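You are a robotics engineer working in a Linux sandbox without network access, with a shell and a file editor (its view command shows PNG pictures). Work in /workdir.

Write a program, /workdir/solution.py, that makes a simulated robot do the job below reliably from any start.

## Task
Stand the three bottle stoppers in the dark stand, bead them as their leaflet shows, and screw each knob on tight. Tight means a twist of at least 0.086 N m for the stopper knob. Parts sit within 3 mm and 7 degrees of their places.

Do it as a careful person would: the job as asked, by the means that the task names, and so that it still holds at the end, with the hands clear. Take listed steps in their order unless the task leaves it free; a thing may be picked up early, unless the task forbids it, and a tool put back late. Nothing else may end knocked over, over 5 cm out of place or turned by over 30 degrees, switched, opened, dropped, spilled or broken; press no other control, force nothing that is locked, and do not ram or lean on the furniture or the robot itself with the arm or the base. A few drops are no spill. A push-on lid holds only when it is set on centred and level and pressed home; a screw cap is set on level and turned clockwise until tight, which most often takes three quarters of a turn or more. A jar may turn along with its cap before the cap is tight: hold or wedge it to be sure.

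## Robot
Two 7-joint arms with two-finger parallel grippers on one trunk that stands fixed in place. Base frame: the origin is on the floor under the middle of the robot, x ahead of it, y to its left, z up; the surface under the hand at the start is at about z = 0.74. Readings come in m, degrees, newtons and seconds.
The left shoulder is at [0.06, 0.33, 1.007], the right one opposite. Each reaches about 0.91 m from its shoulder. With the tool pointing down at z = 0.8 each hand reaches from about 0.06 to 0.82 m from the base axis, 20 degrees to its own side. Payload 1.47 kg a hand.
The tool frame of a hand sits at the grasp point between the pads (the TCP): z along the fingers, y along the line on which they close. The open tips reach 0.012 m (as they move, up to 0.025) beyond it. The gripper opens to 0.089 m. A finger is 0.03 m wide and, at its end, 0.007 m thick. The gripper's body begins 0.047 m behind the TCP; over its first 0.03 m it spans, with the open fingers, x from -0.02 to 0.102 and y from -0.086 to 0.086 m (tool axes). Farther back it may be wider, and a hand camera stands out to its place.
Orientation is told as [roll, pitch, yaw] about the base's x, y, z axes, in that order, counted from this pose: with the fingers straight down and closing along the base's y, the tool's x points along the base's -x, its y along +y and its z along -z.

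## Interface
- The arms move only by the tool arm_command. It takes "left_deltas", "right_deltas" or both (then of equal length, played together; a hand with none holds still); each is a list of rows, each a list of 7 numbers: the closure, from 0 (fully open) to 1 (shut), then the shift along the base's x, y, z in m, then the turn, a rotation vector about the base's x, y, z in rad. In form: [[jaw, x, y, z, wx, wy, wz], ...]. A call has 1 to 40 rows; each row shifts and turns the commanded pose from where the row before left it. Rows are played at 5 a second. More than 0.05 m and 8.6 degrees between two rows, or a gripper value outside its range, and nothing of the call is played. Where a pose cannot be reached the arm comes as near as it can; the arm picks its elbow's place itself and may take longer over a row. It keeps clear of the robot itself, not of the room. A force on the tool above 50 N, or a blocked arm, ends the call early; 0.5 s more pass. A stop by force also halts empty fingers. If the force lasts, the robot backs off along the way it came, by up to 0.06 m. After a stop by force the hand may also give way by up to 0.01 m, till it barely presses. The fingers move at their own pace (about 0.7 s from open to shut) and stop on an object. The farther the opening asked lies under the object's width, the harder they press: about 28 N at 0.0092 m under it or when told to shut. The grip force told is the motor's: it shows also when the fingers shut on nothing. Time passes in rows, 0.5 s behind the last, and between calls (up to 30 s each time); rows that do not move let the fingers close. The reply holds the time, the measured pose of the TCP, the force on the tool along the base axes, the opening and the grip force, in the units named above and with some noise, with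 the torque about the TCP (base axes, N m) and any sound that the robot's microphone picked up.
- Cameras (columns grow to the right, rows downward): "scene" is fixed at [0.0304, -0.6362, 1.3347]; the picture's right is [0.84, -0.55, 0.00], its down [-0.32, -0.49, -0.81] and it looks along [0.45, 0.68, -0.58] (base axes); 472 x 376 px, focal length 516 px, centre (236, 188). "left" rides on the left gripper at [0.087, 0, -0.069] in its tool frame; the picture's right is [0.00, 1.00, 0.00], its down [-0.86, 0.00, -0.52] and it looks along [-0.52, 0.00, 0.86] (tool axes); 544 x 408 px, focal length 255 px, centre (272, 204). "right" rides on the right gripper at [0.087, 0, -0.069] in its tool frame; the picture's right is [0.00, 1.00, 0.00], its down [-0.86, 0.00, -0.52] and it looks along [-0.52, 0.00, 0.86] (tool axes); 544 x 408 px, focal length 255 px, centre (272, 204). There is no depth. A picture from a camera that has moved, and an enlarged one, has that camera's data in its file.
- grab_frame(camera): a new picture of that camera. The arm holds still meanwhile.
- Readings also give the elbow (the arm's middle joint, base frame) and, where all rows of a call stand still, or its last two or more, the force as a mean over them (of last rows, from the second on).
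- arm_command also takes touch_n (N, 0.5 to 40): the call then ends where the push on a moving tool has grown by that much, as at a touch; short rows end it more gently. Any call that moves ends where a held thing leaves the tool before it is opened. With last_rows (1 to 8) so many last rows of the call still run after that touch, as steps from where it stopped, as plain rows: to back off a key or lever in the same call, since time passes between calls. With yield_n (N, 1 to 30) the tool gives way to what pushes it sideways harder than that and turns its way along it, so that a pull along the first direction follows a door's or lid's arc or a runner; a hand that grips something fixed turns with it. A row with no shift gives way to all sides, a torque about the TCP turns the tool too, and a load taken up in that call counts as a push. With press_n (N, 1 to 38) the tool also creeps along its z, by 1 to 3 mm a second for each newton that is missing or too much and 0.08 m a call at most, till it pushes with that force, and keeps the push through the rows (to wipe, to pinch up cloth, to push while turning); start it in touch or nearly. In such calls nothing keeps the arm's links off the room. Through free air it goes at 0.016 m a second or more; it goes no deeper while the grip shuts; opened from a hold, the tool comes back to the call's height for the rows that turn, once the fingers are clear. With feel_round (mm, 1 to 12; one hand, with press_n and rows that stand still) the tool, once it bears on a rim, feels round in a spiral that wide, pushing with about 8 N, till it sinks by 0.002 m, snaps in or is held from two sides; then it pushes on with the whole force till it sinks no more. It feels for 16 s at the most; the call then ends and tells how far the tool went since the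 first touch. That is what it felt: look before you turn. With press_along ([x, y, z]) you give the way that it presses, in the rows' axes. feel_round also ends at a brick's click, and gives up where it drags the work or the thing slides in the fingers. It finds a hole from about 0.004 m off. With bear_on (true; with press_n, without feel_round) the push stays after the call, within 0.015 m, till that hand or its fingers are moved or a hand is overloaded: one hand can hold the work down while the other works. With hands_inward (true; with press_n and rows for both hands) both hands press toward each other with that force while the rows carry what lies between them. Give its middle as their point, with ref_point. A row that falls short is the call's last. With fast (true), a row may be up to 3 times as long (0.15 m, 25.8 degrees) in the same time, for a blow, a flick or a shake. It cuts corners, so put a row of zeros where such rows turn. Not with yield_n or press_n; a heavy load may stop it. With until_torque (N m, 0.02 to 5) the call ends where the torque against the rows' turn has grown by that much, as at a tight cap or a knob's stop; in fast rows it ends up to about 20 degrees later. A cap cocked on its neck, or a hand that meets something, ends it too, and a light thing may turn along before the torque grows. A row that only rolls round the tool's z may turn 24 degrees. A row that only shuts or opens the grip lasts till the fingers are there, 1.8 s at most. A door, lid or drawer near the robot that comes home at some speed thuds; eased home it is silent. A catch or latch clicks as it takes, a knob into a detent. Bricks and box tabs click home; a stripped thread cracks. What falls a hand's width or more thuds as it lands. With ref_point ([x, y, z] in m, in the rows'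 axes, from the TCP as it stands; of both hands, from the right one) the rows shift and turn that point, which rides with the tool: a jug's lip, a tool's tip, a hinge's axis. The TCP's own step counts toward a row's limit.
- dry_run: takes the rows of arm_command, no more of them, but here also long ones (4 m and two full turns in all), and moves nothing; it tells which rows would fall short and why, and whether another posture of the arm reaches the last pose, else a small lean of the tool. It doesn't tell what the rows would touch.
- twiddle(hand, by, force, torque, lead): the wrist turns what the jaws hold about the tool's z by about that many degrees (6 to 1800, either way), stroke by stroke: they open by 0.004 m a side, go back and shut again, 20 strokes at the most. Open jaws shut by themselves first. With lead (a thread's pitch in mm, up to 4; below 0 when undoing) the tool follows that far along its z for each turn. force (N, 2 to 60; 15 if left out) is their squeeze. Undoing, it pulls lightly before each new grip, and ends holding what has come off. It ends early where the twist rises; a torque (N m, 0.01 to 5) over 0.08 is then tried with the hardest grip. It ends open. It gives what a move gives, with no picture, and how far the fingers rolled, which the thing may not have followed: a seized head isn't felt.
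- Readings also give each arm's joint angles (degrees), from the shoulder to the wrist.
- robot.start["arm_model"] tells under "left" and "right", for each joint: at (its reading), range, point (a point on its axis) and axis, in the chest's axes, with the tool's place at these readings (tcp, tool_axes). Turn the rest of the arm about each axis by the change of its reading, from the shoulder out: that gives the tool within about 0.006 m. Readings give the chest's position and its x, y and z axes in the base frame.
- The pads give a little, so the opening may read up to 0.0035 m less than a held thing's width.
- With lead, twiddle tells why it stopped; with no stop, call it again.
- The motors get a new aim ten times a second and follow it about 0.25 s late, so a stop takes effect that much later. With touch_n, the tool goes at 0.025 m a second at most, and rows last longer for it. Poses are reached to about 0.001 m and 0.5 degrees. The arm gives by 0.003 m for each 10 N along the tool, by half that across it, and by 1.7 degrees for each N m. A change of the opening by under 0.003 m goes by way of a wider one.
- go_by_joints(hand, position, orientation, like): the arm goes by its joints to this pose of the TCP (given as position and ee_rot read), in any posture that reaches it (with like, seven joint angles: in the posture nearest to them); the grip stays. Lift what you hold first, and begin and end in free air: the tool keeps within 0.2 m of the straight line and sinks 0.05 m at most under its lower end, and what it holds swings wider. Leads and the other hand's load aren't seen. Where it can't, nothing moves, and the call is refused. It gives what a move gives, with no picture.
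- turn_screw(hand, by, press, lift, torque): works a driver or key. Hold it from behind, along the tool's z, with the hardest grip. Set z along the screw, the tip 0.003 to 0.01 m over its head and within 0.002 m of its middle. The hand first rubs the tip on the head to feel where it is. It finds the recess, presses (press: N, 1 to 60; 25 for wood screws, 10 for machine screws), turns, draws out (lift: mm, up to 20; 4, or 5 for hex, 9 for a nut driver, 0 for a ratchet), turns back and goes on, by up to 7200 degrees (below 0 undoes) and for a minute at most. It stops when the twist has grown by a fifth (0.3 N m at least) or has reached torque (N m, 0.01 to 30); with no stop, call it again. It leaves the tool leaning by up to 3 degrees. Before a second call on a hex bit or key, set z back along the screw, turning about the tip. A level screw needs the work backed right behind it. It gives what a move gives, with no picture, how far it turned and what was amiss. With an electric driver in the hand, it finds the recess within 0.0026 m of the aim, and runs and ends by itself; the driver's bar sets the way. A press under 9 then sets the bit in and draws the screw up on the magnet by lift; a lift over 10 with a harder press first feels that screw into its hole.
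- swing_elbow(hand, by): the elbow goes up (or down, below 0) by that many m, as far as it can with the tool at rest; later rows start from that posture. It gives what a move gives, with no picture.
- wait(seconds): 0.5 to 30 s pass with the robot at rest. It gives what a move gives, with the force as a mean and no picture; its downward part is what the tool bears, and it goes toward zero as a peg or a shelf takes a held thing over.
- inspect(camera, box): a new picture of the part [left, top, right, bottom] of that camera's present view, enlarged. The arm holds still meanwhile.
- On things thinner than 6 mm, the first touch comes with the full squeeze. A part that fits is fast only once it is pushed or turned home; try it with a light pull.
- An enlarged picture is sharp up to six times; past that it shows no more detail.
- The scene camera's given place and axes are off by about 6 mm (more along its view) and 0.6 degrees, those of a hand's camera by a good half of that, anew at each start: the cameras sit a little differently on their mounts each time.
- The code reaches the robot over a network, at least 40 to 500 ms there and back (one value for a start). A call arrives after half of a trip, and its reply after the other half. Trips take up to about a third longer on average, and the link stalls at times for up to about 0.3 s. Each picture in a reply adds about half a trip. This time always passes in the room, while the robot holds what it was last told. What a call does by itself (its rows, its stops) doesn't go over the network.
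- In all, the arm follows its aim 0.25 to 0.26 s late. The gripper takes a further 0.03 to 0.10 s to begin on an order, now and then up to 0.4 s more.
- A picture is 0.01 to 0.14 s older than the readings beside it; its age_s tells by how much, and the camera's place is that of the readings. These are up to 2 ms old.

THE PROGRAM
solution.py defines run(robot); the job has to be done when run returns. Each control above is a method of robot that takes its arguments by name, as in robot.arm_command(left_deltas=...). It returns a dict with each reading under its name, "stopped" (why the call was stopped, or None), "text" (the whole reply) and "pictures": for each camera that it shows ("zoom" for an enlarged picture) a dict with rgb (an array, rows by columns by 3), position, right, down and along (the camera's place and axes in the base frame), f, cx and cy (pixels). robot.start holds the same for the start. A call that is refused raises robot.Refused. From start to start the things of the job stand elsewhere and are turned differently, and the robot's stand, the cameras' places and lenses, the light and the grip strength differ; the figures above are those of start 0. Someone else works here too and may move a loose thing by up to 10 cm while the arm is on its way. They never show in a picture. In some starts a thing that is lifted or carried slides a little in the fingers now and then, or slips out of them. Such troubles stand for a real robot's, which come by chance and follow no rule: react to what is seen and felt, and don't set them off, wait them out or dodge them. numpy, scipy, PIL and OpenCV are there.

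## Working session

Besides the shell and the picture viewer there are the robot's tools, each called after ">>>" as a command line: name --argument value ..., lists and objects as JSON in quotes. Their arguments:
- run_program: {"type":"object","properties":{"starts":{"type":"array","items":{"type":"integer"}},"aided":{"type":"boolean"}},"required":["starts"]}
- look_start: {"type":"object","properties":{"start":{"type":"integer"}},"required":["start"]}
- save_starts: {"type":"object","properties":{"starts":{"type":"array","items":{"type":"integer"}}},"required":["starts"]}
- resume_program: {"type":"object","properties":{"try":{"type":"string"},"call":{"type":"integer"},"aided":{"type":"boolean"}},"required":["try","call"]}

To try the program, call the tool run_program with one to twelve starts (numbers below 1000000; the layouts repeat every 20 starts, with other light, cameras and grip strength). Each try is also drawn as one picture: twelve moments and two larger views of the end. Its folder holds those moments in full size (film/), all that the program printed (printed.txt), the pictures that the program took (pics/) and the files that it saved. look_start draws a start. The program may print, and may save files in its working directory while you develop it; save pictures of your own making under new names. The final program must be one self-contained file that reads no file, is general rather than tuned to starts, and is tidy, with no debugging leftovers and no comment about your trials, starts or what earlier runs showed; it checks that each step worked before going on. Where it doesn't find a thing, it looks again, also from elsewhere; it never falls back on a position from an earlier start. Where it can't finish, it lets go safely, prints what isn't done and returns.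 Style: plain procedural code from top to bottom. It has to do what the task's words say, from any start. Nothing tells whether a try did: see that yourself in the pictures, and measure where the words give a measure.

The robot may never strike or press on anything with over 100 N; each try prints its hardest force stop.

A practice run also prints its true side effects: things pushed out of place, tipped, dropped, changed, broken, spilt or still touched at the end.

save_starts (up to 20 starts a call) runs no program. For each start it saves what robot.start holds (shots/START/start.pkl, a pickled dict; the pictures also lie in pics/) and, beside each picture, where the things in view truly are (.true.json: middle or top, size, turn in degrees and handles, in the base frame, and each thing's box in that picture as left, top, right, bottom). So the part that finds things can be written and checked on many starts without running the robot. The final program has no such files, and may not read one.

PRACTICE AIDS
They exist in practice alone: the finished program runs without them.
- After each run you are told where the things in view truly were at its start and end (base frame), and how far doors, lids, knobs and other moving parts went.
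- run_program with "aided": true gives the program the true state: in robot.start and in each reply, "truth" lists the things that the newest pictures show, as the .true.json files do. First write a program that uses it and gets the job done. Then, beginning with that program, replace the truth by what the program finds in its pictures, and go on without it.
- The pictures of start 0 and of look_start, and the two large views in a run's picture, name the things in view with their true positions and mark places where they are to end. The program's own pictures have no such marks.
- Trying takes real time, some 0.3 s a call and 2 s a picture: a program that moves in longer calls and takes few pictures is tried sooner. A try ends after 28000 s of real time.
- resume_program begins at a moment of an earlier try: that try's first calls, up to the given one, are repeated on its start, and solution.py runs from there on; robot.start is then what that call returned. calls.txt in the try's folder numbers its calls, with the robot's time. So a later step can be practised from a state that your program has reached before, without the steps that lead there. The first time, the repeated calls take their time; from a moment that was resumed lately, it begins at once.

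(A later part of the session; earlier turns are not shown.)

```bash
cd /workdir && cat src/20_pictures.py src/30_survey.py
```

```text
# ---------------------------------------------------------------- pictures

def snap(hand, box):
    """An enlarged picture of a box of the hand camera's view."""
    shot = W.robot.inspect(camera=hand, box=[int(round(edge)) for edge in box])["pictures"]["zoom"]
    return Record(hand=hand, rgb=np.asarray(shot["rgb"], np.float32), at=np.array(shot["position"]),
                  axes=np.array([shot["right"], shot["down"], shot["along"]]).T, f=shot["f"],
                  middle=np.array([shot["cx"], shot["cy"]]) - 0.5, edges=None, hidden=[])


def snap_at(hand, places, radius):
    """A picture that takes in everything within this radius of one or more places."""
    tcp, frame = tool(hand)
    view = W.view[hand]
    local = (np.atleast_2d(places) - tcp - frame @ CAMERA_AT) @ frame @ CAMERA_AXES
    pixels = view.size / 2 + view.f * local[:, :2] / local[:, 2:]
    margin = view.f * radius * np.linalg.norm(local, axis=1, keepdims=True) / local[:, 2:] ** 2
    low, high = (pixels - margin).min(0), (pixels + margin).max(0)
    half = view.size / 2 * np.clip(((high - low) / view.size).max(), 1 / 6, 1)
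    middle = np.clip((low + high) / 2, half, view.size - half)
    return snap(hand, [*(middle - half), *(middle + half)])


def eye(picture):
    """The camera's place and axes, with the measured error of its mount taken out."""
    mount = W.mount[picture.hand]
    return picture.at + picture.axes @ mount[:3], picture.axes @ Rotation.from_rotvec(mount[3:]).as_matrix()


def project(picture, points):
    at, frame = eye(picture)
    local = (points - at) @ frame
    return picture.middle + picture.f * local[..., :2] / local[..., 2:]


def sample(image, pixels):
    """Image values at a rows x columns x 2 array of pixels."""
    return cv2.remap(image, np.asarray(pixels, np.float32), None, cv2.INTER_LINEAR)


def tones(picture):
    """For each pixel: red over green, blue over green and brightness, as logarithms, without colour cast."""
    red, green, blue = np.log(picture.rgb + 4).transpose(2, 0, 1)
    cast = W.cast[picture.hand][:, None, None] * (picture.rgb[..., 1] < 250)      # overexposed pixels have none
    return np.dstack([red - green - cast[0], blue - green - cast[1], np.log(picture.rgb.mean(2) + 4)]).astype(np.float32)


def measure_cast(hand, pictures):
    """Find a camera's colour cast as the shift that best explains both the wood and the mat."""
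    W.cast[hand] = np.zeros(2)
    colours = np.concatenate([tones(picture)[::3, ::3, :2].reshape(-1, 2) for picture in pictures])
    bins = np.arange(-1, 1, 0.005)
    counts = ndimage.gaussian_filter(np.histogram2d(*colours.T, bins=[bins, bins])[0], 3)
    wood, mat = (ndimage.shift(counts, -np.array(COLOUR[name]) / 0.005, order=1) for name in ("wood", "mat"))
    W.cast[hand] = bins[list(np.unravel_index(np.argmax(wood * mat), counts.shape))]


def likeness(tone, name):
    """How well each pixel has the named colour, from 0 to 1. Its hue counts more than its strength."""
    strength = float(np.hypot(*COLOUR[name]))
    red, blue = (value / strength for value in COLOUR[name])
    along = tone[..., 0] * red + tone[..., 1] * blue - strength
    across = tone[..., 0] * blue - tone[..., 1] * red
    return np.exp(-0.5 * ((along / (0.04 + 0.22 * strength)) ** 2 + (across / (0.04 + 0.1 * strength)) ** 2))


def edges(picture):
    """A coarse and a fine field of the picture's sharp edges: the direction of each, doubled, as a vector."""
    if picture.edges is None:
        image = cv2.GaussianBlur(np.log(picture.rgb + 40), (0, 0), 1.2)
        down, right = np.gradient(image, axis=(0, 1))
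        power = (right ** 2 + down ** 2).sum(2)
        sharp = np.clip((np.sqrt(power) / (cv2.GaussianBlur(np.sqrt(power), (0, 0), 2.5) + 1e-6) - 0.9) / 0.3, 0, 1)
        field = np.dstack([(right ** 2 - down ** 2).sum(2), 2 * (right * down).sum(2)])
        field *= (sharp / (ndimage.maximum_filter(power, 5) + 3 * np.median(power) + 2e-5))[..., None]
        picture.edges = [cv2.GaussianBlur(field, (0, 0), blur) for blur in (4.0, 1.4)]
        picture.light = cv2.GaussianBlur(np.log(picture.rgb.mean(2) + 10), (0, 0), 3)
    return picture.edges


def outline(shape, centre, axis, at):
    """Points on the visible edges of a turned shape, and a near point on the same edge for each."""
    radius, height = shape.profile.T
    above = (at - centre) @ axis
    front = at - centre - above * axis + 1e-7
    away, front = np.linalg.norm(front), unit(front)
    widens, rises = np.diff(radius), np.diff(height) + 1e-9
    reach = np.arccos(np.clip((radius[:-1] + widens / rises * (above - height[:-1])) / away, -1, 1))

    # Edges are straight pieces in (radius, height, angle from the front).
    chain = np.c_[np.repeat(shape.profile, 2, axis=0)[1:-1], np.repeat(reach, 2)]
    pieces = list(zip(chain, chain[1:]))
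    pieces += [([*shape.profile[k], 0], [*shape.profile[k], min(reach[k - 1:k + 1])]) for k in shape.creases]
    pieces += [([r, z, 0], [r, z, np.pi]) for r, z in shape.mouths if (above - z) * np.sign(z) > 0]
    first, last = np.array(pieces).transpose(1, 0, 2)
    length = np.linalg.norm((last - first) * np.c_[np.ones((len(first), 2)), first[:, 0]], axis=1)
    length[(first[:, 2] == last[:, 2]) & (np.sin(first[:, 2]) < 1e-6)] = 0
    spacing = length.sum() / 56
    marks = (np.arange(56) + 0.5) * spacing
    index = np.searchsorted(np.cumsum(length), marks)
    way = (last - first)[index] / length[index, None]
    spots = last[index] - way * (np.cumsum(length)[index] - marks)[:, None]
    pairs = np.array([spots, spots + way * spacing / 10])

    r, z, angle = np.concatenate([pairs, pairs * [1, 1, -1]], axis=1).T
    local = np.stack([r * np.cos(angle), r * np.sin(angle), z], -1)
    ray = local[:, :1] + unit([away, 0, above]) * np.arange(0.001, 0.03, 0.001)[:, None]
    hidden = np.hypot(ray[..., 0], ray[..., 1]) < np.interp(ray[..., 2], height, radius, 0, 0) - 0.0005
    hidden &= np.abs(ray[..., 2] - height[[0, -1]].mean()) < np.ptp(height) / 2 - 0.0003
    points = centre + local[~hidden.any(1)] @ np.array([front, np.cross(axis, front), axis])
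    return points[:, 0], points[:, 1]


def moved(points, centre, shifts, turns):
    return points + shifts[:, None] + np.cross(turns[:, None], points - centre)


def scores(shape, pictures, centre, axis, shifts, turns, fine):
    """How much of the shape's edges the pictures show after each of these small shifts and turns."""
    total = 0
    for picture in pictures:
        at, frame = eye(picture)
        points, near = outline(shape, centre, axis, at)
        pixels = project(picture, points)
        along = 10 * (project(picture, near) - pixels)
        angle, length = 2 * np.arctan2(along[:, 1], along[:, 0]), np.linalg.norm(along, axis=1)
        scale = picture.f / ((centre - at) @ frame[:, 2])

        # Edges that fall on the same line in the picture count only once.
        reach = max(0.0005 * scale, 0.6 * length.max())
        crowd = np.exp(-0.5 * (cdist(pixels, pixels) / reach) ** 2) @ length / (2.5 * reach)
        weight = length / np.maximum(crowd, 1) / (scale * (2 * shape.radius + shape.height) * np.pi / 2)

        field = sample(edges(picture)[fine], project(picture, moved(points, centre, shifts, turns)))
        total = total + (-field[..., 0] * np.cos(angle) - field[..., 1] * np.sin(angle) - 0.04 * (1 + fine)) @ weight

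        # A mouth that faces the camera is darker than the face to either side of it.
        facing = unit(at - centre) @ axis
        if abs(facing) > 0.3 and np.any(shape.mouths[:, 1] * facing > 0):
            spots = centre + np.sign(facing) * shape.height / 2 * axis + np.outer([0, -0.0045, 0.0045], unit(np.cross(axis, at - centre)))
            light = sample(picture.light, project(picture, moved(spots, centre, shifts, turns)))
            total = total + np.clip(0.2 * (light[:, 1:].min(1) - light[:, 0]), -0.1, 0.1)
    return total / len(pictures)


def best_on_grid(shape, pictures, centre, axis, slack, frame, fine):
    """The best pose on a coarse or a fine grid that reaches as far as slack along the frame's axes."""
    counts = np.ceil(slack / (0.0004 if fine else 0.001)).astype(int)
    grid = combinations(*[np.arange(-n, n + 1) / max(n, 1) for n in counts]).T * slack @ frame.T
    score = scores(shape, pictures, centre, axis, grid, np.zeros((1, 3)), fine)
    return Record(centre=centre + grid[score.argmax()], axis=np.array(axis), score=score.max(), fine=fine)


def fit(shape, pictures, centre, ways, slack, tilt=0.0, frame=np.eye(3)):
    """Where a shape is in the pictures, with a score from 0 to 1.

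    It is sought within slack of the centre along the frame's axes, with its own axis along one of
    the ways; tilt tells how far it may turn from that about the frame's axes.
    """
    slack, tilt = np.ones(3) * slack, np.radians(np.ones(3) * tilt)
    found = sorted((best_on_grid(shape, pictures, centre, way, slack, frame, 0) for way in ways), key=lambda pose: -pose.score)[:5]
    if len(ways) == 1:
        found.append(best_on_grid(shape, pictures, centre, ways[0], slack, frame, 1))
    random = np.random.default_rng(0)
    for pose in found:
        for count in range(4 * pose.fine, 14):
            steps = 0.78 ** count * random.standard_normal((150, 6)) * np.r_[np.minimum(slack, 0.001), tilt]
            shifts, turns = steps[:, :3] @ frame.T, steps[:, 3:] @ frame.T
            score = scores(shape, pictures, pose.centre, pose.axis, shifts, turns, int(count > 2))
            best = np.argsort(score)[-6:]
            pose.centre = pose.centre + shifts[best].mean(0)
            pose.axis = Rotation.from_rotvec(turns[best].mean(0)).apply(pose.axis)
            pose.score = score[best].mean()
    return max(found, key=lambda pose: pose.score)


# ---------------------------------------------------------------- finding things from above

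def cell(place):
    """The row and column of a place on the map, which has a cell for each square millimetre."""
    index = np.round((np.asarray(place)[..., :2] - MAP_CORNER) * 1000).astype(int)
    return tuple(np.moveaxis(np.clip(index, 0, np.array(MAP_SIZE) - 1), -1, 0))


def map_places(height):
    rows, columns = np.indices(MAP_SIZE) / 1000
    return np.dstack([rows + MAP_CORNER[0], columns + MAP_CORNER[1], np.full(MAP_SIZE, height)])


def corners(block, margin=0.0):
    along, across = heading(block.yaw) * (block.length / 2 + margin), heading(block.yaw + 90) * (block.width / 2 + margin)
    return np.array([[*(block.centre + a * along + b * across)[:2], z]
                     for z in (TABLE, block.top) for a, b in ((1, 1), (1, -1), (-1, -1), (-1, 1))])


def from_above(pictures, height, names, blocks=()):
    """Maps at this height of the brightness and the named colours, each a mean over the pictures that show it."""
    total, count = np.zeros((1 + len(names), *MAP_SIZE), np.float32), np.zeros(MAP_SIZE, np.float32)
    places = map_places(height)
    for picture in pictures:
        tone = tones(picture)
        seen = np.ones(tone.shape[:2], np.float32)
        for points in picture.hidden + [corners(block, 0.002) for block in blocks]:
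            cv2.fillConvexPoly(seen, cv2.convexHull(project(picture, points).astype(np.int32)), 0)
        pixels = project(picture, places).astype(np.float32)
        count += sample(seen, pixels)
        for layer, values in zip(total, [tone[..., 2], *(likeness(tone, name) for name in names)]):
            layer += sample(seen * values, pixels)
    total /= np.where(count > 0.5, count, np.nan)
    return dict(zip(["light", *names], total))


def top_view(pictures, height, names, blocks):
    """The same maps, and one of how bare each cell is: mat, wood or cloth."""
    view = from_above(pictures, height, ["mat", "wood", "cloth", *names], blocks)
    return {**view, "bare": np.maximum.reduce([view["mat"], view["wood"], view["cloth"]])}


def around(image, inner, outer):
    """The mean of a map over a ring about each cell, its radii in mm, leaving out unseen cells."""
    distance = np.hypot(*(np.indices([2 * int(outer) + 1] * 2) - int(outer)))
    ring = ((distance >= inner) & (distance <= outer)).astype(np.float32)
    seen = np.isfinite(image)
    total, count = (cv2.filter2D(np.float32(layer), -1, ring / ring.sum()) for layer in (np.where(seen, image, 0), seen))
    return total / np.maximum(count, 0.6)


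def moved_map(image, by):
    return cv2.warpAffine(image, np.c_[np.eye(2), by[1::-1]], image.shape[::-1])


def circle_of(image, radius):
    """A map's values at twelve places on a circle about each cell, the lowest first."""
    smooth = around(image, 0, 3)
    values = np.empty((12, *MAP_SIZE), np.float32)
    for number in range(12):
        values[number] = moved_map(smooth, radius * heading(30 * number))
    values.sort(axis=0)
    return values


def peaks(response, least, height):
    """The places where a map is highest, as (value, place)."""
    found = np.argwhere((response == ndimage.maximum_filter(response, 15)) & (response > least))
    return [(response[i, j], np.array([*(MAP_CORNER + [i / 1000, j / 1000]), height])) for i, j in found]


def find_block(pictures, block):
    """Place the stand or the holder where its colour is broken by three holes in a row, empty or not."""
    colour = from_above(pictures, block.top, [block.colour])[block.colour]
    hole = circle_of(colour, 17)[:6].mean(0) - around(colour, 0, 9)
    likely = np.float32(np.exp(-(W.off_mat / 0.025) ** 2))
    found = []
    for yaw in block.yaw + np.arange(-90, 90):
        row = [moved_map(hole, side * block.spacing * 1000 * heading(yaw)) for side in (-1, 0, 1)]
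        response = likely * (np.minimum.reduce(row) + sum(row) / 3) / 2
        found.append((response.max(), yaw, *np.unravel_index(response.argmax(), MAP_SIZE)))
    score, yaw, *index = max(found)
    if score < 0.15:
        raise Trouble(f"the {block.name} is not to be seen")
    block.centre, block.yaw = np.array([*(MAP_CORNER + np.array(index) / 1000), block.top]), yaw


def seat(block, number):
    """The top of the head of a stopper that stands in a hole of the stand or the holder."""
    return block.centre + (1 - number) * block.spacing * heading(block.yaw) + (HEAD_TOP - block.top) * UP


def patches(mask, width, least):
    """The connected parts of a mask that are this wide and have this many cells, each as a mask."""
    disc = cv2.getStructuringElement(cv2.MORPH_ELLIPSE, (width, width))
    labels, _ = ndimage.label(cv2.morphologyEx(np.uint8(mask), cv2.MORPH_OPEN, disc))
    return [labels == label for label, size in enumerate(np.bincount(labels.ravel())) if label and size >= least]


def rectangle(mask, top):
    """The smallest block that stands on a mask."""
    middle, sides, yaw = cv2.minAreaRect(np.argwhere(mask).astype(np.float32))
    return Record(centre=np.array([*(MAP_CORNER + np.array(middle) / 1000), top]), top=top,
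                  yaw=yaw + 90 * np.argmax(sides), length=max(sides) / 1000, width=min(sides) / 1000)


def post(centre, radius, top):
    return Record(centre=np.array(centre), yaw=0, length=2 * radius, width=2 * radius, top=top, round=True)


def put_on(heights, *blocks):
    """Raise a map of heights to the tops of these blocks."""
    for block in blocks:
        layer = np.zeros(MAP_SIZE, np.float32)
        if hasattr(block, "round"):
            cv2.circle(layer, cell(block.centre)[::-1], round(block.width * 500), float(block.top), -1)
        else:
            cv2.fillConvexPoly(layer, np.int32(cell(corners(block)[:4])[::-1]).T, float(block.top))
        np.maximum(heights, layer, out=heights)
    return heights


def map_mat(pictures):
    green = patches(from_above(pictures, TABLE, ["mat"])["mat"] > 0.55, 9, 3000)
    if not green:
        raise Trouble("the mat is not to be seen")
    W.mat = rectangle(np.any(green, axis=0), TABLE)
    W.off_mat = ndimage.distance_transform_edt(put_on(np.zeros(MAP_SIZE, np.float32), W.mat) == 0) / 1000


def map_ground(view):
    """Map the heights of the pin boards, the leaflet and whatever else stands beside the mat."""
    W.ground = np.full(MAP_SIZE, TABLE, np.float32)

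    wood = ndimage.binary_fill_holes((view["wood"] > np.maximum(view["mat"], 0.05)) & (W.off_mat == 0))
    for patch in patches(wood, 31, 8000):
        board = rectangle(patch, BOARD_TOP)
        pins = [post(board.centre + a * heading(board.yaw) + b * heading(board.yaw + 90), 0.002, PIN_TOP) for a, b in PINS]
        put_on(W.ground, board, *pins)

    bare = ndimage.binary_opening(view["bare"] > 0.6, iterations=2)
    for patch in patches(ndimage.binary_fill_holes(bare) & ~bare & (W.off_mat > 0.02), 9, 0):
        W.ground[patch] = CLUTTER_TOP

    x = map_places(TABLE)[..., 0]
    paper = ndimage.binary_closing(view["white"] > 0.45, iterations=3) & (x > corners(W.mat)[:, 0].max())
    last_seen = np.where(np.isfinite(view["white"]), x, corners(W.mat)[:, 0].max()).max(0)
    front = np.min([np.where(patch, x, 1).min(0) for patch in patches(paper, 3, 600)] + [last_seen], axis=0)
    behind = x - ndimage.minimum_filter1d(front, 41)
    slope = np.minimum(TABLE + 0.02 + behind / np.tan(np.radians(LEAFLET_LEAN)), LEAFLET_TOP)
    W.leaflet = behind > 0
    W.ground = np.float32(np.where(W.leaflet, np.maximum(W.ground, slope), W.ground))


def find_parts(view):
    """All that looks like a loose bead or knob, the likeliest first."""
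    likely = np.exp(-(W.off_mat / 0.12) ** 2) * ~ndimage.binary_dilation(W.leaflet, iterations=4)
    found = []
    for kind in PARTS:
        radius = SHAPE[kind].radius * 1000
        response = around(view[kind], 0, 0.85 * radius) - circle_of(view[kind], radius + 6)[-4:].mean(0)
        response *= np.clip(1.6 * around(view["bare"], radius + 3, radius + 7), 0, 1)
        if kind in ("white", "knob"):
            brighter = around(view["light"], 0.4 * radius, 0.85 * radius) - around(view["light"], radius + 3, radius + 9)
            response *= 0.75 + 0.25 * np.tanh((brighter - 0.15) / 0.1) * (1 if kind == "white" else -1)
        found += [Record(kind=kind, centre=place, axis=UP, score=value)
                  for value, place in peaks(response * likely, 0.12, TABLE + 0.012)]
    parts = []
    for part in sorted(found, key=lambda part: -part.score):
        if all(np.linalg.norm(part.centre - other.centre) > 0.014 for other in parts):
            parts.append(part)
    return parts
```

```bash
cd /workdir && cat src/40_room.py src/50_locate.py
```

```text
# ---------------------------------------------------------------- keeping clear of things

LEVELS = TABLE + np.array([0, 1, 5, 10, 13, 17, 21, 25, 30, 36, 44, 52.3, 58, 67, 80, 100, 128, 140, 170, 210, 260, 321]) / 1000


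def posts(thing):
    """Upright cylinders that enclose a loose part, or a stopper with all that is on it."""
    if thing.kind == "stopper":
        return [post(thing.centre, 0.014, stack_top(thing)), post(thing.centre, 0.009, ROD_TIP + 0.01 * thing.capped)]
    shape = SHAPE[thing.kind]
    radius = shape.radius if lean(thing.kind, thing.axis) < 7 else np.hypot(*shape.profile.T).max()
    return [post(thing.centre, radius, thing.centre[2] + extent(shape, thing.axis[2]))]


def map_room(without=None):
    """For each level, map how far every cell is from the nearest thing that rises to that level."""
    blocks = [block for thing in W.things if thing is not without for block in posts(thing)]
    heights = put_on(W.ground.copy(), W.stand, W.holder, *blocks)
    W.room = np.array([np.float16(cv2.distanceTransform(np.uint8(heights < level), cv2.DIST_L2, 5).clip(0, 200)) for level in LEVELS])


def room_at(points, radius=0.0):
    """How far balls of this radius about the points could move sideways before they meet something."""
    level = np.maximum(np.searchsorted(LEVELS, points[..., 2] - radius, "right") - 1, 0)
    return np.float32(W.room[(level, *cell(points))]) / 1000 - radius


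def hand_balls(narrow, wide):
    """Balls (x, y, z, radius) in the tool frame that stand for a hand whose fingers move between two openings."""
    inner, outer = narrow / 2, wide / 2
    groups = [(np.linspace(-PAD, PAD, 7), np.linspace(inner, outer + 0.007, 4), [TIP_REACH], [0]),
              ([-PAD, PAD], [inner, outer + 0.007], [0.017, 0.009, 0, -0.008, -0.015], [0]),
              ([-0.009, 0, 0.009], [outer + 0.013], [0.017, 0.005, -0.01], [0]),
              *(([-0.012, 0, 0.012], [outer + y], [z], [0.006]) for y, z in ((0.011, -0.025), (0.03, -0.037), (0.048, -0.049))),
              ([-0.008, 0.008], [0.008, 0.026, 0.045], [-0.06, -0.08], [0.014]),
              ([-0.012, 0.012], [0.012, 0.035], [-0.105, -0.13], [0.027]),
              ([-0.043], [0.009], [-0.09, -0.112], [0.014]),
              ([0.045, 0.067, 0.09], [0.008], [-0.088], [0.023]),
              ([0.055], [0], [-0.115], [0.014]),
              ([0], [0], [-0.17, -0.21, -0.25, -0.29], [0.056])]
    half = np.concatenate([combinations(*group).T for group in groups])
    return np.concatenate([half, half * [1, -1, 1, 1]])


def present_balls(hand):
    """The balls of a hand as it is now, with what it holds."""
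    held = W.arm[hand].held
    balls = hand_balls(opening(hand), opening(hand))
    if held is None:
        return balls
    profile = (CONE_AND_HEAD if held.thing.kind == "stopper" else SHAPE[held.thing.kind]).profile
    return np.r_[balls, np.c_[held.centre + np.outer(profile[:, 1], held.axis), 0.6 * profile[:, 0]]]


def clearance(balls, places, frames):
    """For each pose of a hand, the least room that any of its balls has."""
    batches = [slice(first, first + 500) for first in range(0, len(places), 500)]
    return np.concatenate([room_at(places[batch, None] + balls[:, :3] @ frames[batch].transpose(0, 2, 1), balls[:, 3]).min(1)
                           for batch in batches])


def crowding(clear, enough):
    """A cost for clearances: one for each millimetre that is missing, and infinite where there is none."""
    return np.where(clear > 0.0005, 1000 * np.maximum(enough - clear, 0), np.inf)


def route(hand, place, yaw, pitch, approach=np.zeros(3)):
    """A clear way up, across and down to where a last straight approach to a pose begins; None if there is none."""
    arm = W.arm[hand]
    yaw = wrist_yaw(hand, place, yaw)
    ends = [(arm.place, arm.yaw, arm.pitch), (place - approach, yaw, pitch)]
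    balls, ways = present_balls(hand), []
    for rise, *backs in itertools.product((0, 0.04, 0.08), (0, 0.04, 0.12), (0, 0.04, 0.12)):
        tops = [(np.r_[at[:2] - back * unit((at - W.shoulder[hand])[:2]), max(at[2], CRUISE + rise)], *angles)
                for (at, *angles), back in zip(ends, backs)]
        poses = [top for top, end in zip(tops, ends) if np.linalg.norm(top[0] - end[0]) > 0.005] + ends[1:]
        places, yaws, pitches = path(hand, poses, 0.008, 4)
        frames = axes(yaws, pitches)
        clear = clearance(balls, places, frames)
        rising = np.linalg.norm((places - arm.place)[:, :2], axis=1) < 0.003
        if (rising | ((clear > 0) & (stretch(hand, places, frames) < 0.637))).all():
            ways.append(((np.maximum(0.015 - clear, 0) ** 2).sum() + 0.001 * (rise + sum(backs)), poses))
    for _, poses in sorted(ways, key=lambda way: way[0])[:2]:
        rows = rows_to(hand, [*poses, (place, yaw, pitch)], 0.15, 25)
        if "fall short" not in W.robot.dry_run(**{hand + "_deltas": rows})["text"]:
            return poses
    return None


def go_to_best(hand, cost, places, yaws, pitches, approach=np.zeros(3)):
    """Go to where the approach to the cheapest reachable one of these poses begins, and return its number.

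    Each failed try of the present step adds more chance to the choice, so that the next one differs.
    """
    yaws, pitches = np.broadcast_arrays(yaws, pitches)
    approach = np.broadcast_to(approach, places.shape)
    cost = cost + strain(hand, places, yaws, pitches) + 0.006 * np.abs(wrist_yaw(hand, places, yaws) - W.arm[hand].yaw)
    cost = cost + 1.5 * W.failures * sum(np.cos(np.radians(angle + W.random.uniform(0, 360))) for angle in (2 * yaws, 9 * pitches))
    for _ in range(12):
        best = np.argmin(cost)
        if not np.isfinite(cost[best]):
            break
        poses = route(hand, places[best], yaws[best], pitches[best], approach[best])
        if poses:
            W.arm[hand].parked = False
            go(hand, *poses)
            if np.linalg.norm(tool(hand)[0] - W.arm[hand].place) > 0.012:
                command(hand, *tool(hand))
                raise Trouble("the arm fell short")
            return best
        cost[(np.abs(wrap(yaws - yaws[best])) < 12) & (pitches == pitches[best])] = np.inf
    raise Trouble("no clear pose is in reach")


def rest_place(hand):
    return np.array([0.33, SIDE[hand] * 0.42, 1.1])


def take_rest_posture(hand):
    """Put an arm that is high in free air into its rest posture, with the elbow up, if the robot finds a way there."""
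    place = rest_place(hand)
    try:
        note(W.robot.go_by_joints(hand=hand, position=place.tolist(), orientation=[0, 0, 180],
                                  like=[SIDE[hand] * 20, -35, 0, 125, 0, 90, 0]))
    except W.robot.Refused:
        return
    W.arm[hand].yaw, W.arm[hand].parked = wrist_yaw(hand, place, 180), True
    command(hand, *tool(hand))


def park(hand):
    """Take a hand out of the way."""
    arm, place = W.arm[hand], rest_place(hand)
    if not arm.parked:
        straight_up = [(np.r_[arm.place[:2], 1.0], arm.yaw, arm.pitch), (place, wrist_yaw(hand, place, 180), 0)]
        go(hand, *(route(hand, place, 180, 0) or straight_up))
        take_rest_posture(hand)


def make_way(hand):
    """Park the other hand, and this one too if its arm has wound itself far from the rest posture."""
    park(OTHER[hand])
    if np.abs(W.now[hand + "_joint angles"])[[0, 2]].max() > 60:
        park(hand)


def look(hand, place, radius, slant, yaw=None):
    """Take a picture of a place with the camera slanting by this angle, from near the given or the present yaw."""
    wish = W.arm[hand].yaw if yaw is None else wrist_yaw(hand, place, yaw)
    yaws, off_fingers, heights = combinations(wish + np.arange(0, 360, 15), (0, 15, 30), (CRUISE, CRUISE + 0.05))
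    pitches = off_fingers - slant
    frames = axes(yaws, pitches)
    above = heights + (frames @ CAMERA_AT)[:, 2] - place[2]
    lenses = place + above[:, None] * (UP - heading(yaws) * np.tan(np.radians(slant)))
    places = lenses - frames @ CAMERA_AT
    sight = room_at(place + (lenses - place)[:, None] * np.linspace(0.1, 0.8, 30)[:, None]).min(1)
    cost = crowding(clearance(present_balls(hand), places, frames), 0.02) + 1000 * np.maximum(0.016 - sight, 0)
    cost += 0.05 * np.abs(wrist_yaw(hand, places, yaws) - wish) + 0.2 * np.abs(pitches) + 60 * (heights - CRUISE)
    go_to_best(hand, cost, places, yaws, pitches)
    return snap_at(hand, place, radius)


# ---------------------------------------------------------------- knowing where things are

def overviews():
    """Pictures from high above that cover the work place. Both hands begin and end parked."""
    pictures = []
    for hand, rows in (("right", (-0.24, -0.07)), ("left", (0.28, 0.1))):
        arm = W.arm[hand]
        arm.jaw = arm.jaw if arm.held else 0
        for x, y in ((0.31, rows[0]), (0.58, rows[0]), (0.58, rows[1]), (0.31, rows[1])):
            place = np.array([x, y, 1.14]) - axes(180, 17) @ CAMERA_AT + W.failures * W.random.uniform(-1, 1, 3) * [0.01, 0.01, 0]
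            go(hand, (place, wrist_yaw(hand, place, 180), 17))
            pictures.append(snap(hand, np.tile(W.view[hand].size, 2) * [0.193, 0, 0.807, 0.613]))
            if arm.held:
                load = combinations((-0.017, 0.017), (-0.024, 0.024), (0, present_balls(hand)[:, 2].max() + 0.005)).T
                pictures[-1].hidden = [place + load @ arm.axes.T]
        go(hand, (rest_place(hand), wrist_yaw(hand, rest_place(hand), 180), 0))
        take_rest_posture(hand)
    return pictures


def survey(pictures):
    """Find the stand, the stoppers, the loose parts and what stands about them."""
    map_mat(pictures)
    find_block(pictures, W.stand)
    find_block(pictures, W.holder)
    stoppers = [stopper for stopper in W.stoppers if carrier(stopper) is None]
    for stopper in stoppers:
        stopper.centre = seat(W.stand if stopper.placed else W.holder, stopper.number)

    blocks = [W.stand, W.holder, *(block for stopper in stoppers for block in posts(stopper))]
    map_ground(top_view(pictures, TABLE + 0.011, ["white"], blocks))
    view = top_view(pictures, np.minimum(W.ground, BOARD_TOP) + 0.012, [*PARTS, "glaring gold"], blocks)
    view["gold"] = np.minimum(view["gold"] + view["glaring gold"] * (view["light"] > np.log(135)), 1)
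    W.things = stoppers + find_parts(view)
    map_room()


def calibrate(hand, pictures):
    """Measure how a hand's camera sits on its mount, and where the stand is, from the stand's three holes."""
    middle = wrist_middle(hand, W.stand.centre)
    pictures = [picture for picture in pictures if picture.hand == hand]
    pictures += [look(hand, W.stand.centre, 0.07, slant, middle + turn) for turn, slant in ((-130, 30), (-45, 20), (45, 30), (130, 20))]
    park(hand)

    def holes(x, y, yaw):
        return np.array([x, y, STAND.top - 0.0008]) + np.outer([-1, 0, 1], STAND.spacing * heading(yaw))

    guess = np.r_[np.zeros(6), W.stand.centre[:2], W.stand.yaw]
    sightings = []
    for picture, (number, hole) in itertools.product(pictures, enumerate(holes(*guess[6:]))):
        pixel = project(picture, hole)
        if (pixel > 30).all() and (pixel < np.array(picture.rgb.shape[1::-1]) - 30).all():
            seen = fit(HOLE, [picture], hole, [UP], [0.012, 0.012, 0])
            sightings += [(picture, number, project(picture, seen.centre))] * int(seen.score > 0.1)

    def misses(values):
        W.mount[hand] = values[:6]
        pixels = [(project(picture, holes(*values[6:])[number]) - pixel) / picture.f for picture, number, pixel in sightings]
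        return np.r_[200 * np.ravel(pixels), 0.15 * values[:6] / np.repeat([0.003, 0.006], 3)]

    best = least_squares(misses, guess, x_scale=[0.001] * 8 + [1], loss="soft_l1", f_scale=0.2).x
    if len(sightings) < 8 or np.median(np.abs(misses(best))) > 0.5:
        W.mount[hand] = np.zeros(6)
        raise Trouble("the holes of the stand are not where they seemed to be")
    W.stand.centre[:2], W.stand.yaw = best[6:8], best[8]


def directions(count, kind):
    """Evenly spread directions for the axis of a part; a bead needs only the upper half."""
    rise = 1 - 2 * (np.arange(count if kind == "knob" else count // 2) + 0.5) / count
    return [UP, *(np.sqrt(1 - rise ** 2)[:, None] * heading(137.508 * np.arange(len(rise))) + np.outer(rise, UP))]


def rest_pose(kind, pictures, near):
    """How a part of this kind lies near a place."""
    shape = SHAPE[kind]
    rough = fit(shape, pictures, near, directions(24, kind), 0.007, 8)
    pose = fit(shape, pictures, rough.centre, directions(160, kind), 0.002, 6)
    pose.kind = kind
    return pose


def examine(hand, part):
    """Look closely at a loose part and settle its kind and pose. Returns whether it is there."""
    map_room(part)
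    near = np.array([*part.centre[:2], TABLE + SHAPE[part.kind].height / 2 + 0.005])
    kinds = ("white", "knob") if part.kind in ("white", "knob") else (part.kind,)
    pictures = [look(hand, near, 0.03, slant) for slant in (0, 30)]
    poses = [rest_pose(kind, pictures, near) for kind in kinds]
    pose = max(poses, key=lambda pose: pose.score + 0.05 * (pose.kind == "knob"))
    if lean(pose.kind, pose.axis) >= 7 or pose.score < SURE[pose.kind]:
        yaw = W.arm[hand].yaw
        pictures += [look(hand, near, 0.03, 45, yaw + turn) for turn in (100, -100)]
        poses = [rest_pose(kind, pictures, near) for kind in kinds]
        pose = max(poses, key=lambda pose: pose.score + 0.05 * (pose.kind == "knob"))
    if pose.score < SURE[pose.kind] / (2 if W.off_mat[cell(near)] < 0.05 else 1):
        return False

    part.kind, part.centre, part.axis = pose.kind, pose.centre, UP if lean(pose.kind, pose.axis) < 7 else pose.axis
    resting = np.array([TABLE, BOARD_TOP]) + extent(SHAPE[part.kind], -part.axis[2])
    if np.abs(resting - part.centre[2]).min() < 0.003:
        part.centre[2] = resting[np.abs(resting - part.centre[2]).argmin()]
    own_patch = (np.linalg.norm(map_places(part.centre[2]) - part.centre, axis=2) < 0.024) & (W.ground == np.float32(CLUTTER_TOP))
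    W.ground[own_patch] = TABLE
    map_room(part)
    return True


def locate(kind, shape, picture, centre, axis, slack):
    """Where a thing is in one picture, near where it should be."""
    seen = fit(shape, [picture], centre, [axis], slack)
    if seen.score < SURE[kind] / 2:
        raise Trouble(f"the {kind} is not where it should be")
    return seen.centre


def find_stopper(hand, stopper):
    """Look at a standing stopper and settle its place."""
    map_room(stopper)
    picture = look(hand, stopper.centre + 0.025 * UP, 0.045, 30)
    stopper.centre = locate("stopper", upper_end(stopper), picture, stopper.centre, UP, [0.009, 0.009, 0])
```

```bash
cd /workdir && cat src/60_pick.py
```

```text
# ---------------------------------------------------------------- picking up and setting down

PITCHES = np.arange(-30, 61, 10)


def pad_below(frames, points):
    """How far the lowest corner of the fingers is below these points of the tool."""
    return np.abs(frames[..., 2, 0]) * PAD + frames[..., 2, 0] * points[..., 0] - frames[..., 2, 2] * (TIP_REACH - points[..., 2])


def righting(part, pitches, points, in_hand):
    """For grips on a part: the pitch at which to set it down again, as upright as can be, and a cost for that."""
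    later = np.arange(-35, 66, 5)
    frames = axes(0, later)
    then = apply(frames, in_hand[:, None])
    left = lean(part.kind, then)
    drop = np.maximum(pad_below(frames, points[:, None]) + 0.001 - extent(SHAPE[part.kind], -then[..., 2]), 0)
    halfway = (lean(part.kind, part.axis) > 120) & (left < 115)
    cost = np.select([left < 12, halfway], [10 + 0.3 * left, 22], 35 + 0.1 * np.abs(later - pitches[:, None]))
    cost += np.where(drop < 0.007, 1000 * drop, np.inf)
    return later[cost.argmin(1)], cost.min(1)


def grips(hand, part, stopper):
    """The ways in which a hand might grip a part that is meant for this stopper, as arrays, with their costs."""
    shape, upright = SHAPE[part.kind], lean(part.kind, part.axis) < 7
    pitch, aside, deep = combinations(PITCHES[:7] if upright else PITCHES, np.array([0, 4, -4, 8, -8, 11, -11]) / 1000,
                                      (0.0015, 0.003, 0.005, 0.007))
    point = np.c_[aside, 0 * aside, TIP_REACH - deep]
    serving = {either: serving_cost(either, part.kind, stopper) for either in HANDS}
    direct = upright & ((part.kind != "knob") | ((pitch == 0) & (aside == 0))) & (serving[hand] < serving[OTHER[hand]] + 6)
    map_room(part)
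    found = []
    for yaw, gap in itertools.product(bearing(part.axis) + np.arange(0, 360, 10 if upright else 30), (0.005, 0.0025)):
        frames = axes(yaw, pitch)
        across = heading(yaw + 90) @ part.axis
        width = extent(shape, across) + extent(shape, -across)
        place = part.centre - apply(frames, point)
        later, after = righting(part, pitch, point, part.axis @ frames)
        cost = crowding(clearance(hand_balls(width, width + 2 * gap), place, frames), 0.007) + np.where(direct, serving[hand], after + min(serving.values()))
        cost += 0.012 / deep + 250 * np.abs(aside) + 0.15 * np.abs(pitch) * upright + 0.02 / gap + 12 * abs(across) * (1 - abs(across))
        found.append(np.broadcast_arrays(cost, yaw, pitch, later, width, gap, direct) + (place, point))
    names = ("cost", "yaw", "pitch", "later", "width", "gap", "direct", "place", "point")
    return Record(**dict(zip(names, map(np.concatenate, zip(*found)))))


def best_hand(part, stopper):
    costs = {}
    for hand in HANDS:
        ways = grips(hand, part, stopper)
        costs[hand] = min((ways.cost + strain(hand, ways.place, ways.yaw, ways.pitch)).min(), 100) + 2 * W.arm[hand].parked
        costs[hand] += 10 * np.linalg.norm(part.centre - W.shoulder[hand]) + W.failures * W.random.uniform()
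    return min(HANDS, key=costs.get)


def grip(hand, thing, width, point, spot, lift):
    """From this far above: check the thing's place, grip it with a point of the tool at this spot of it, and lift it."""
    arm = W.arm[hand]
    picture = snap_at(hand, thing.centre, 0.025)
    thing.centre = locate(thing.kind, SHAPE[thing.kind], picture, thing.centre, thing.axis, [0.004, 0.004, 0])
    target = thing.centre + spot
    settle(hand, target + lift * UP, point)
    shift(hand, -(lift - 0.003) * UP, 0.005, touch_n=4) or settle(hand, target, point, touch_n=4)
    place, frame = tool(hand)
    wide = opening(hand)
    if np.linalg.norm(place + frame @ point - target) < 0.0025:
        set_fingers(hand, 0)
        if abs(opening(hand) - width) < 0.0022:
            place, frame = tool(hand)
            arm.held = Record(thing=thing, width=width, centre=(thing.centre - place) @ frame * [1, 0, 1], axis=thing.axis @ frame, pitch=arm.pitch)
            W.things.remove(thing)
        else:
            set_fingers(hand, wide)
    shift(hand, lift * UP, 0.01)
    if arm.held is None:
        raise Trouble("the fingers did not get hold of it")


def let_go(hand, lift):
    """Open the fingers a little and draw them up."""
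    set_fingers(hand, W.arm[hand].held.width + 0.01)
    shift(hand, lift * UP, 0.01)


def set_down(hand, pitch):
    """Set the held part on a free spot of the mat, with the hand at this pitch, so that it is easy to grip next."""
    held = W.arm[hand].held
    part, shape, then = held.thing, SHAPE[held.thing.kind], axes(0, pitch) @ held.axis
    map_room()
    spots = map_places(TABLE + max(extent(shape, -then[2]), pad_below(axes(0, pitch), held.centre) + 0.0012))[::15, ::15].reshape(-1, 3)
    inside = np.abs((spots - W.mat.centre) @ heading(W.mat.yaw + np.array([0, 90])).T) < np.array([W.mat.length, W.mat.width]) / 2 - 0.03
    spots = spots[inside.all(1) & (room_at(spots * [1, 1, 0] + (TABLE + 0.002) * UP) > 0.024)]
    index, yaws = combinations(range(len(spots)), range(0, 360, 15))
    spots, frames = spots[index.astype(int)], axes(yaws, pitch)
    places = spots - frames @ held.centre
    balls = hand_balls(held.width, held.width + 0.01)
    cost = crowding(clearance(balls, places, frames), 0.02) + 20 * np.linalg.norm(spots - W.stand.centre, axis=1)
    lying = lean(part.kind, then) > 20
    next_yaws, next_pitch = (bearing(frames @ held.axis), 60) if lying else (yaws, 0)
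    next_frames = axes(next_yaws, next_pitch)
    next_places = spots * [1, 1, 0] + (TABLE + 0.01) * UP - next_frames @ [-0.008 * lying, 0, TIP_REACH - 0.003]
    cost += np.minimum(crowding(clearance(balls, next_places, next_frames), 0.015) + strain(hand, next_places, next_yaws, next_pitch), 30)

    best = go_to_best(hand, cost, places, yaws, pitch, -0.03 * UP)
    settle(hand, spots[best] + 0.03 * UP, held.centre)
    shift(hand, -0.022 * UP, 0.005, touch_n=3) or shift(hand, -0.009 * UP, 0.001, touch_n=2)
    part.centre, part.axis = spots[best], UP
    W.things.append(part)
    let_go(hand, 0.035)


def fetch(kind, stopper):
    """Get an upright part of this kind into a hand that can put it on the stopper, and return that hand."""
    alike = ("white", "knob") if kind in ("white", "knob") else (kind,)
    parts = sorted((part for part in W.things if part.kind in alike), key=lambda part: -part.score - 0.15 * (part.kind == kind))
    for part in parts:
        for _ in range(5):
            hand = best_hand(part, stopper)
            make_way(hand)
            there = examine(hand, part)
            if not there and not W.failures:
                raise Trouble("it is not where it was seen")
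            if not there or part.kind != kind:
                break
            if best_hand(part, stopper) != hand:
                hand = OTHER[hand]
                make_way(hand)
                examine(hand, part)
            ways = grips(hand, part, stopper)
            set_fingers(hand, (ways.width + 2 * ways.gap)[ways.cost.argmin()])
            best = go_to_best(hand, ways.cost, ways.place, ways.yaw, ways.pitch, -0.032 * UP)
            set_fingers(hand, (ways.width + 2 * ways.gap)[best])
            grip(hand, part, ways.width[best], ways.point[best], 0, 0.032)
            if ways.direct[best]:
                return hand
            set_down(hand, ways.later[best])
    raise Trouble("none was found")
```

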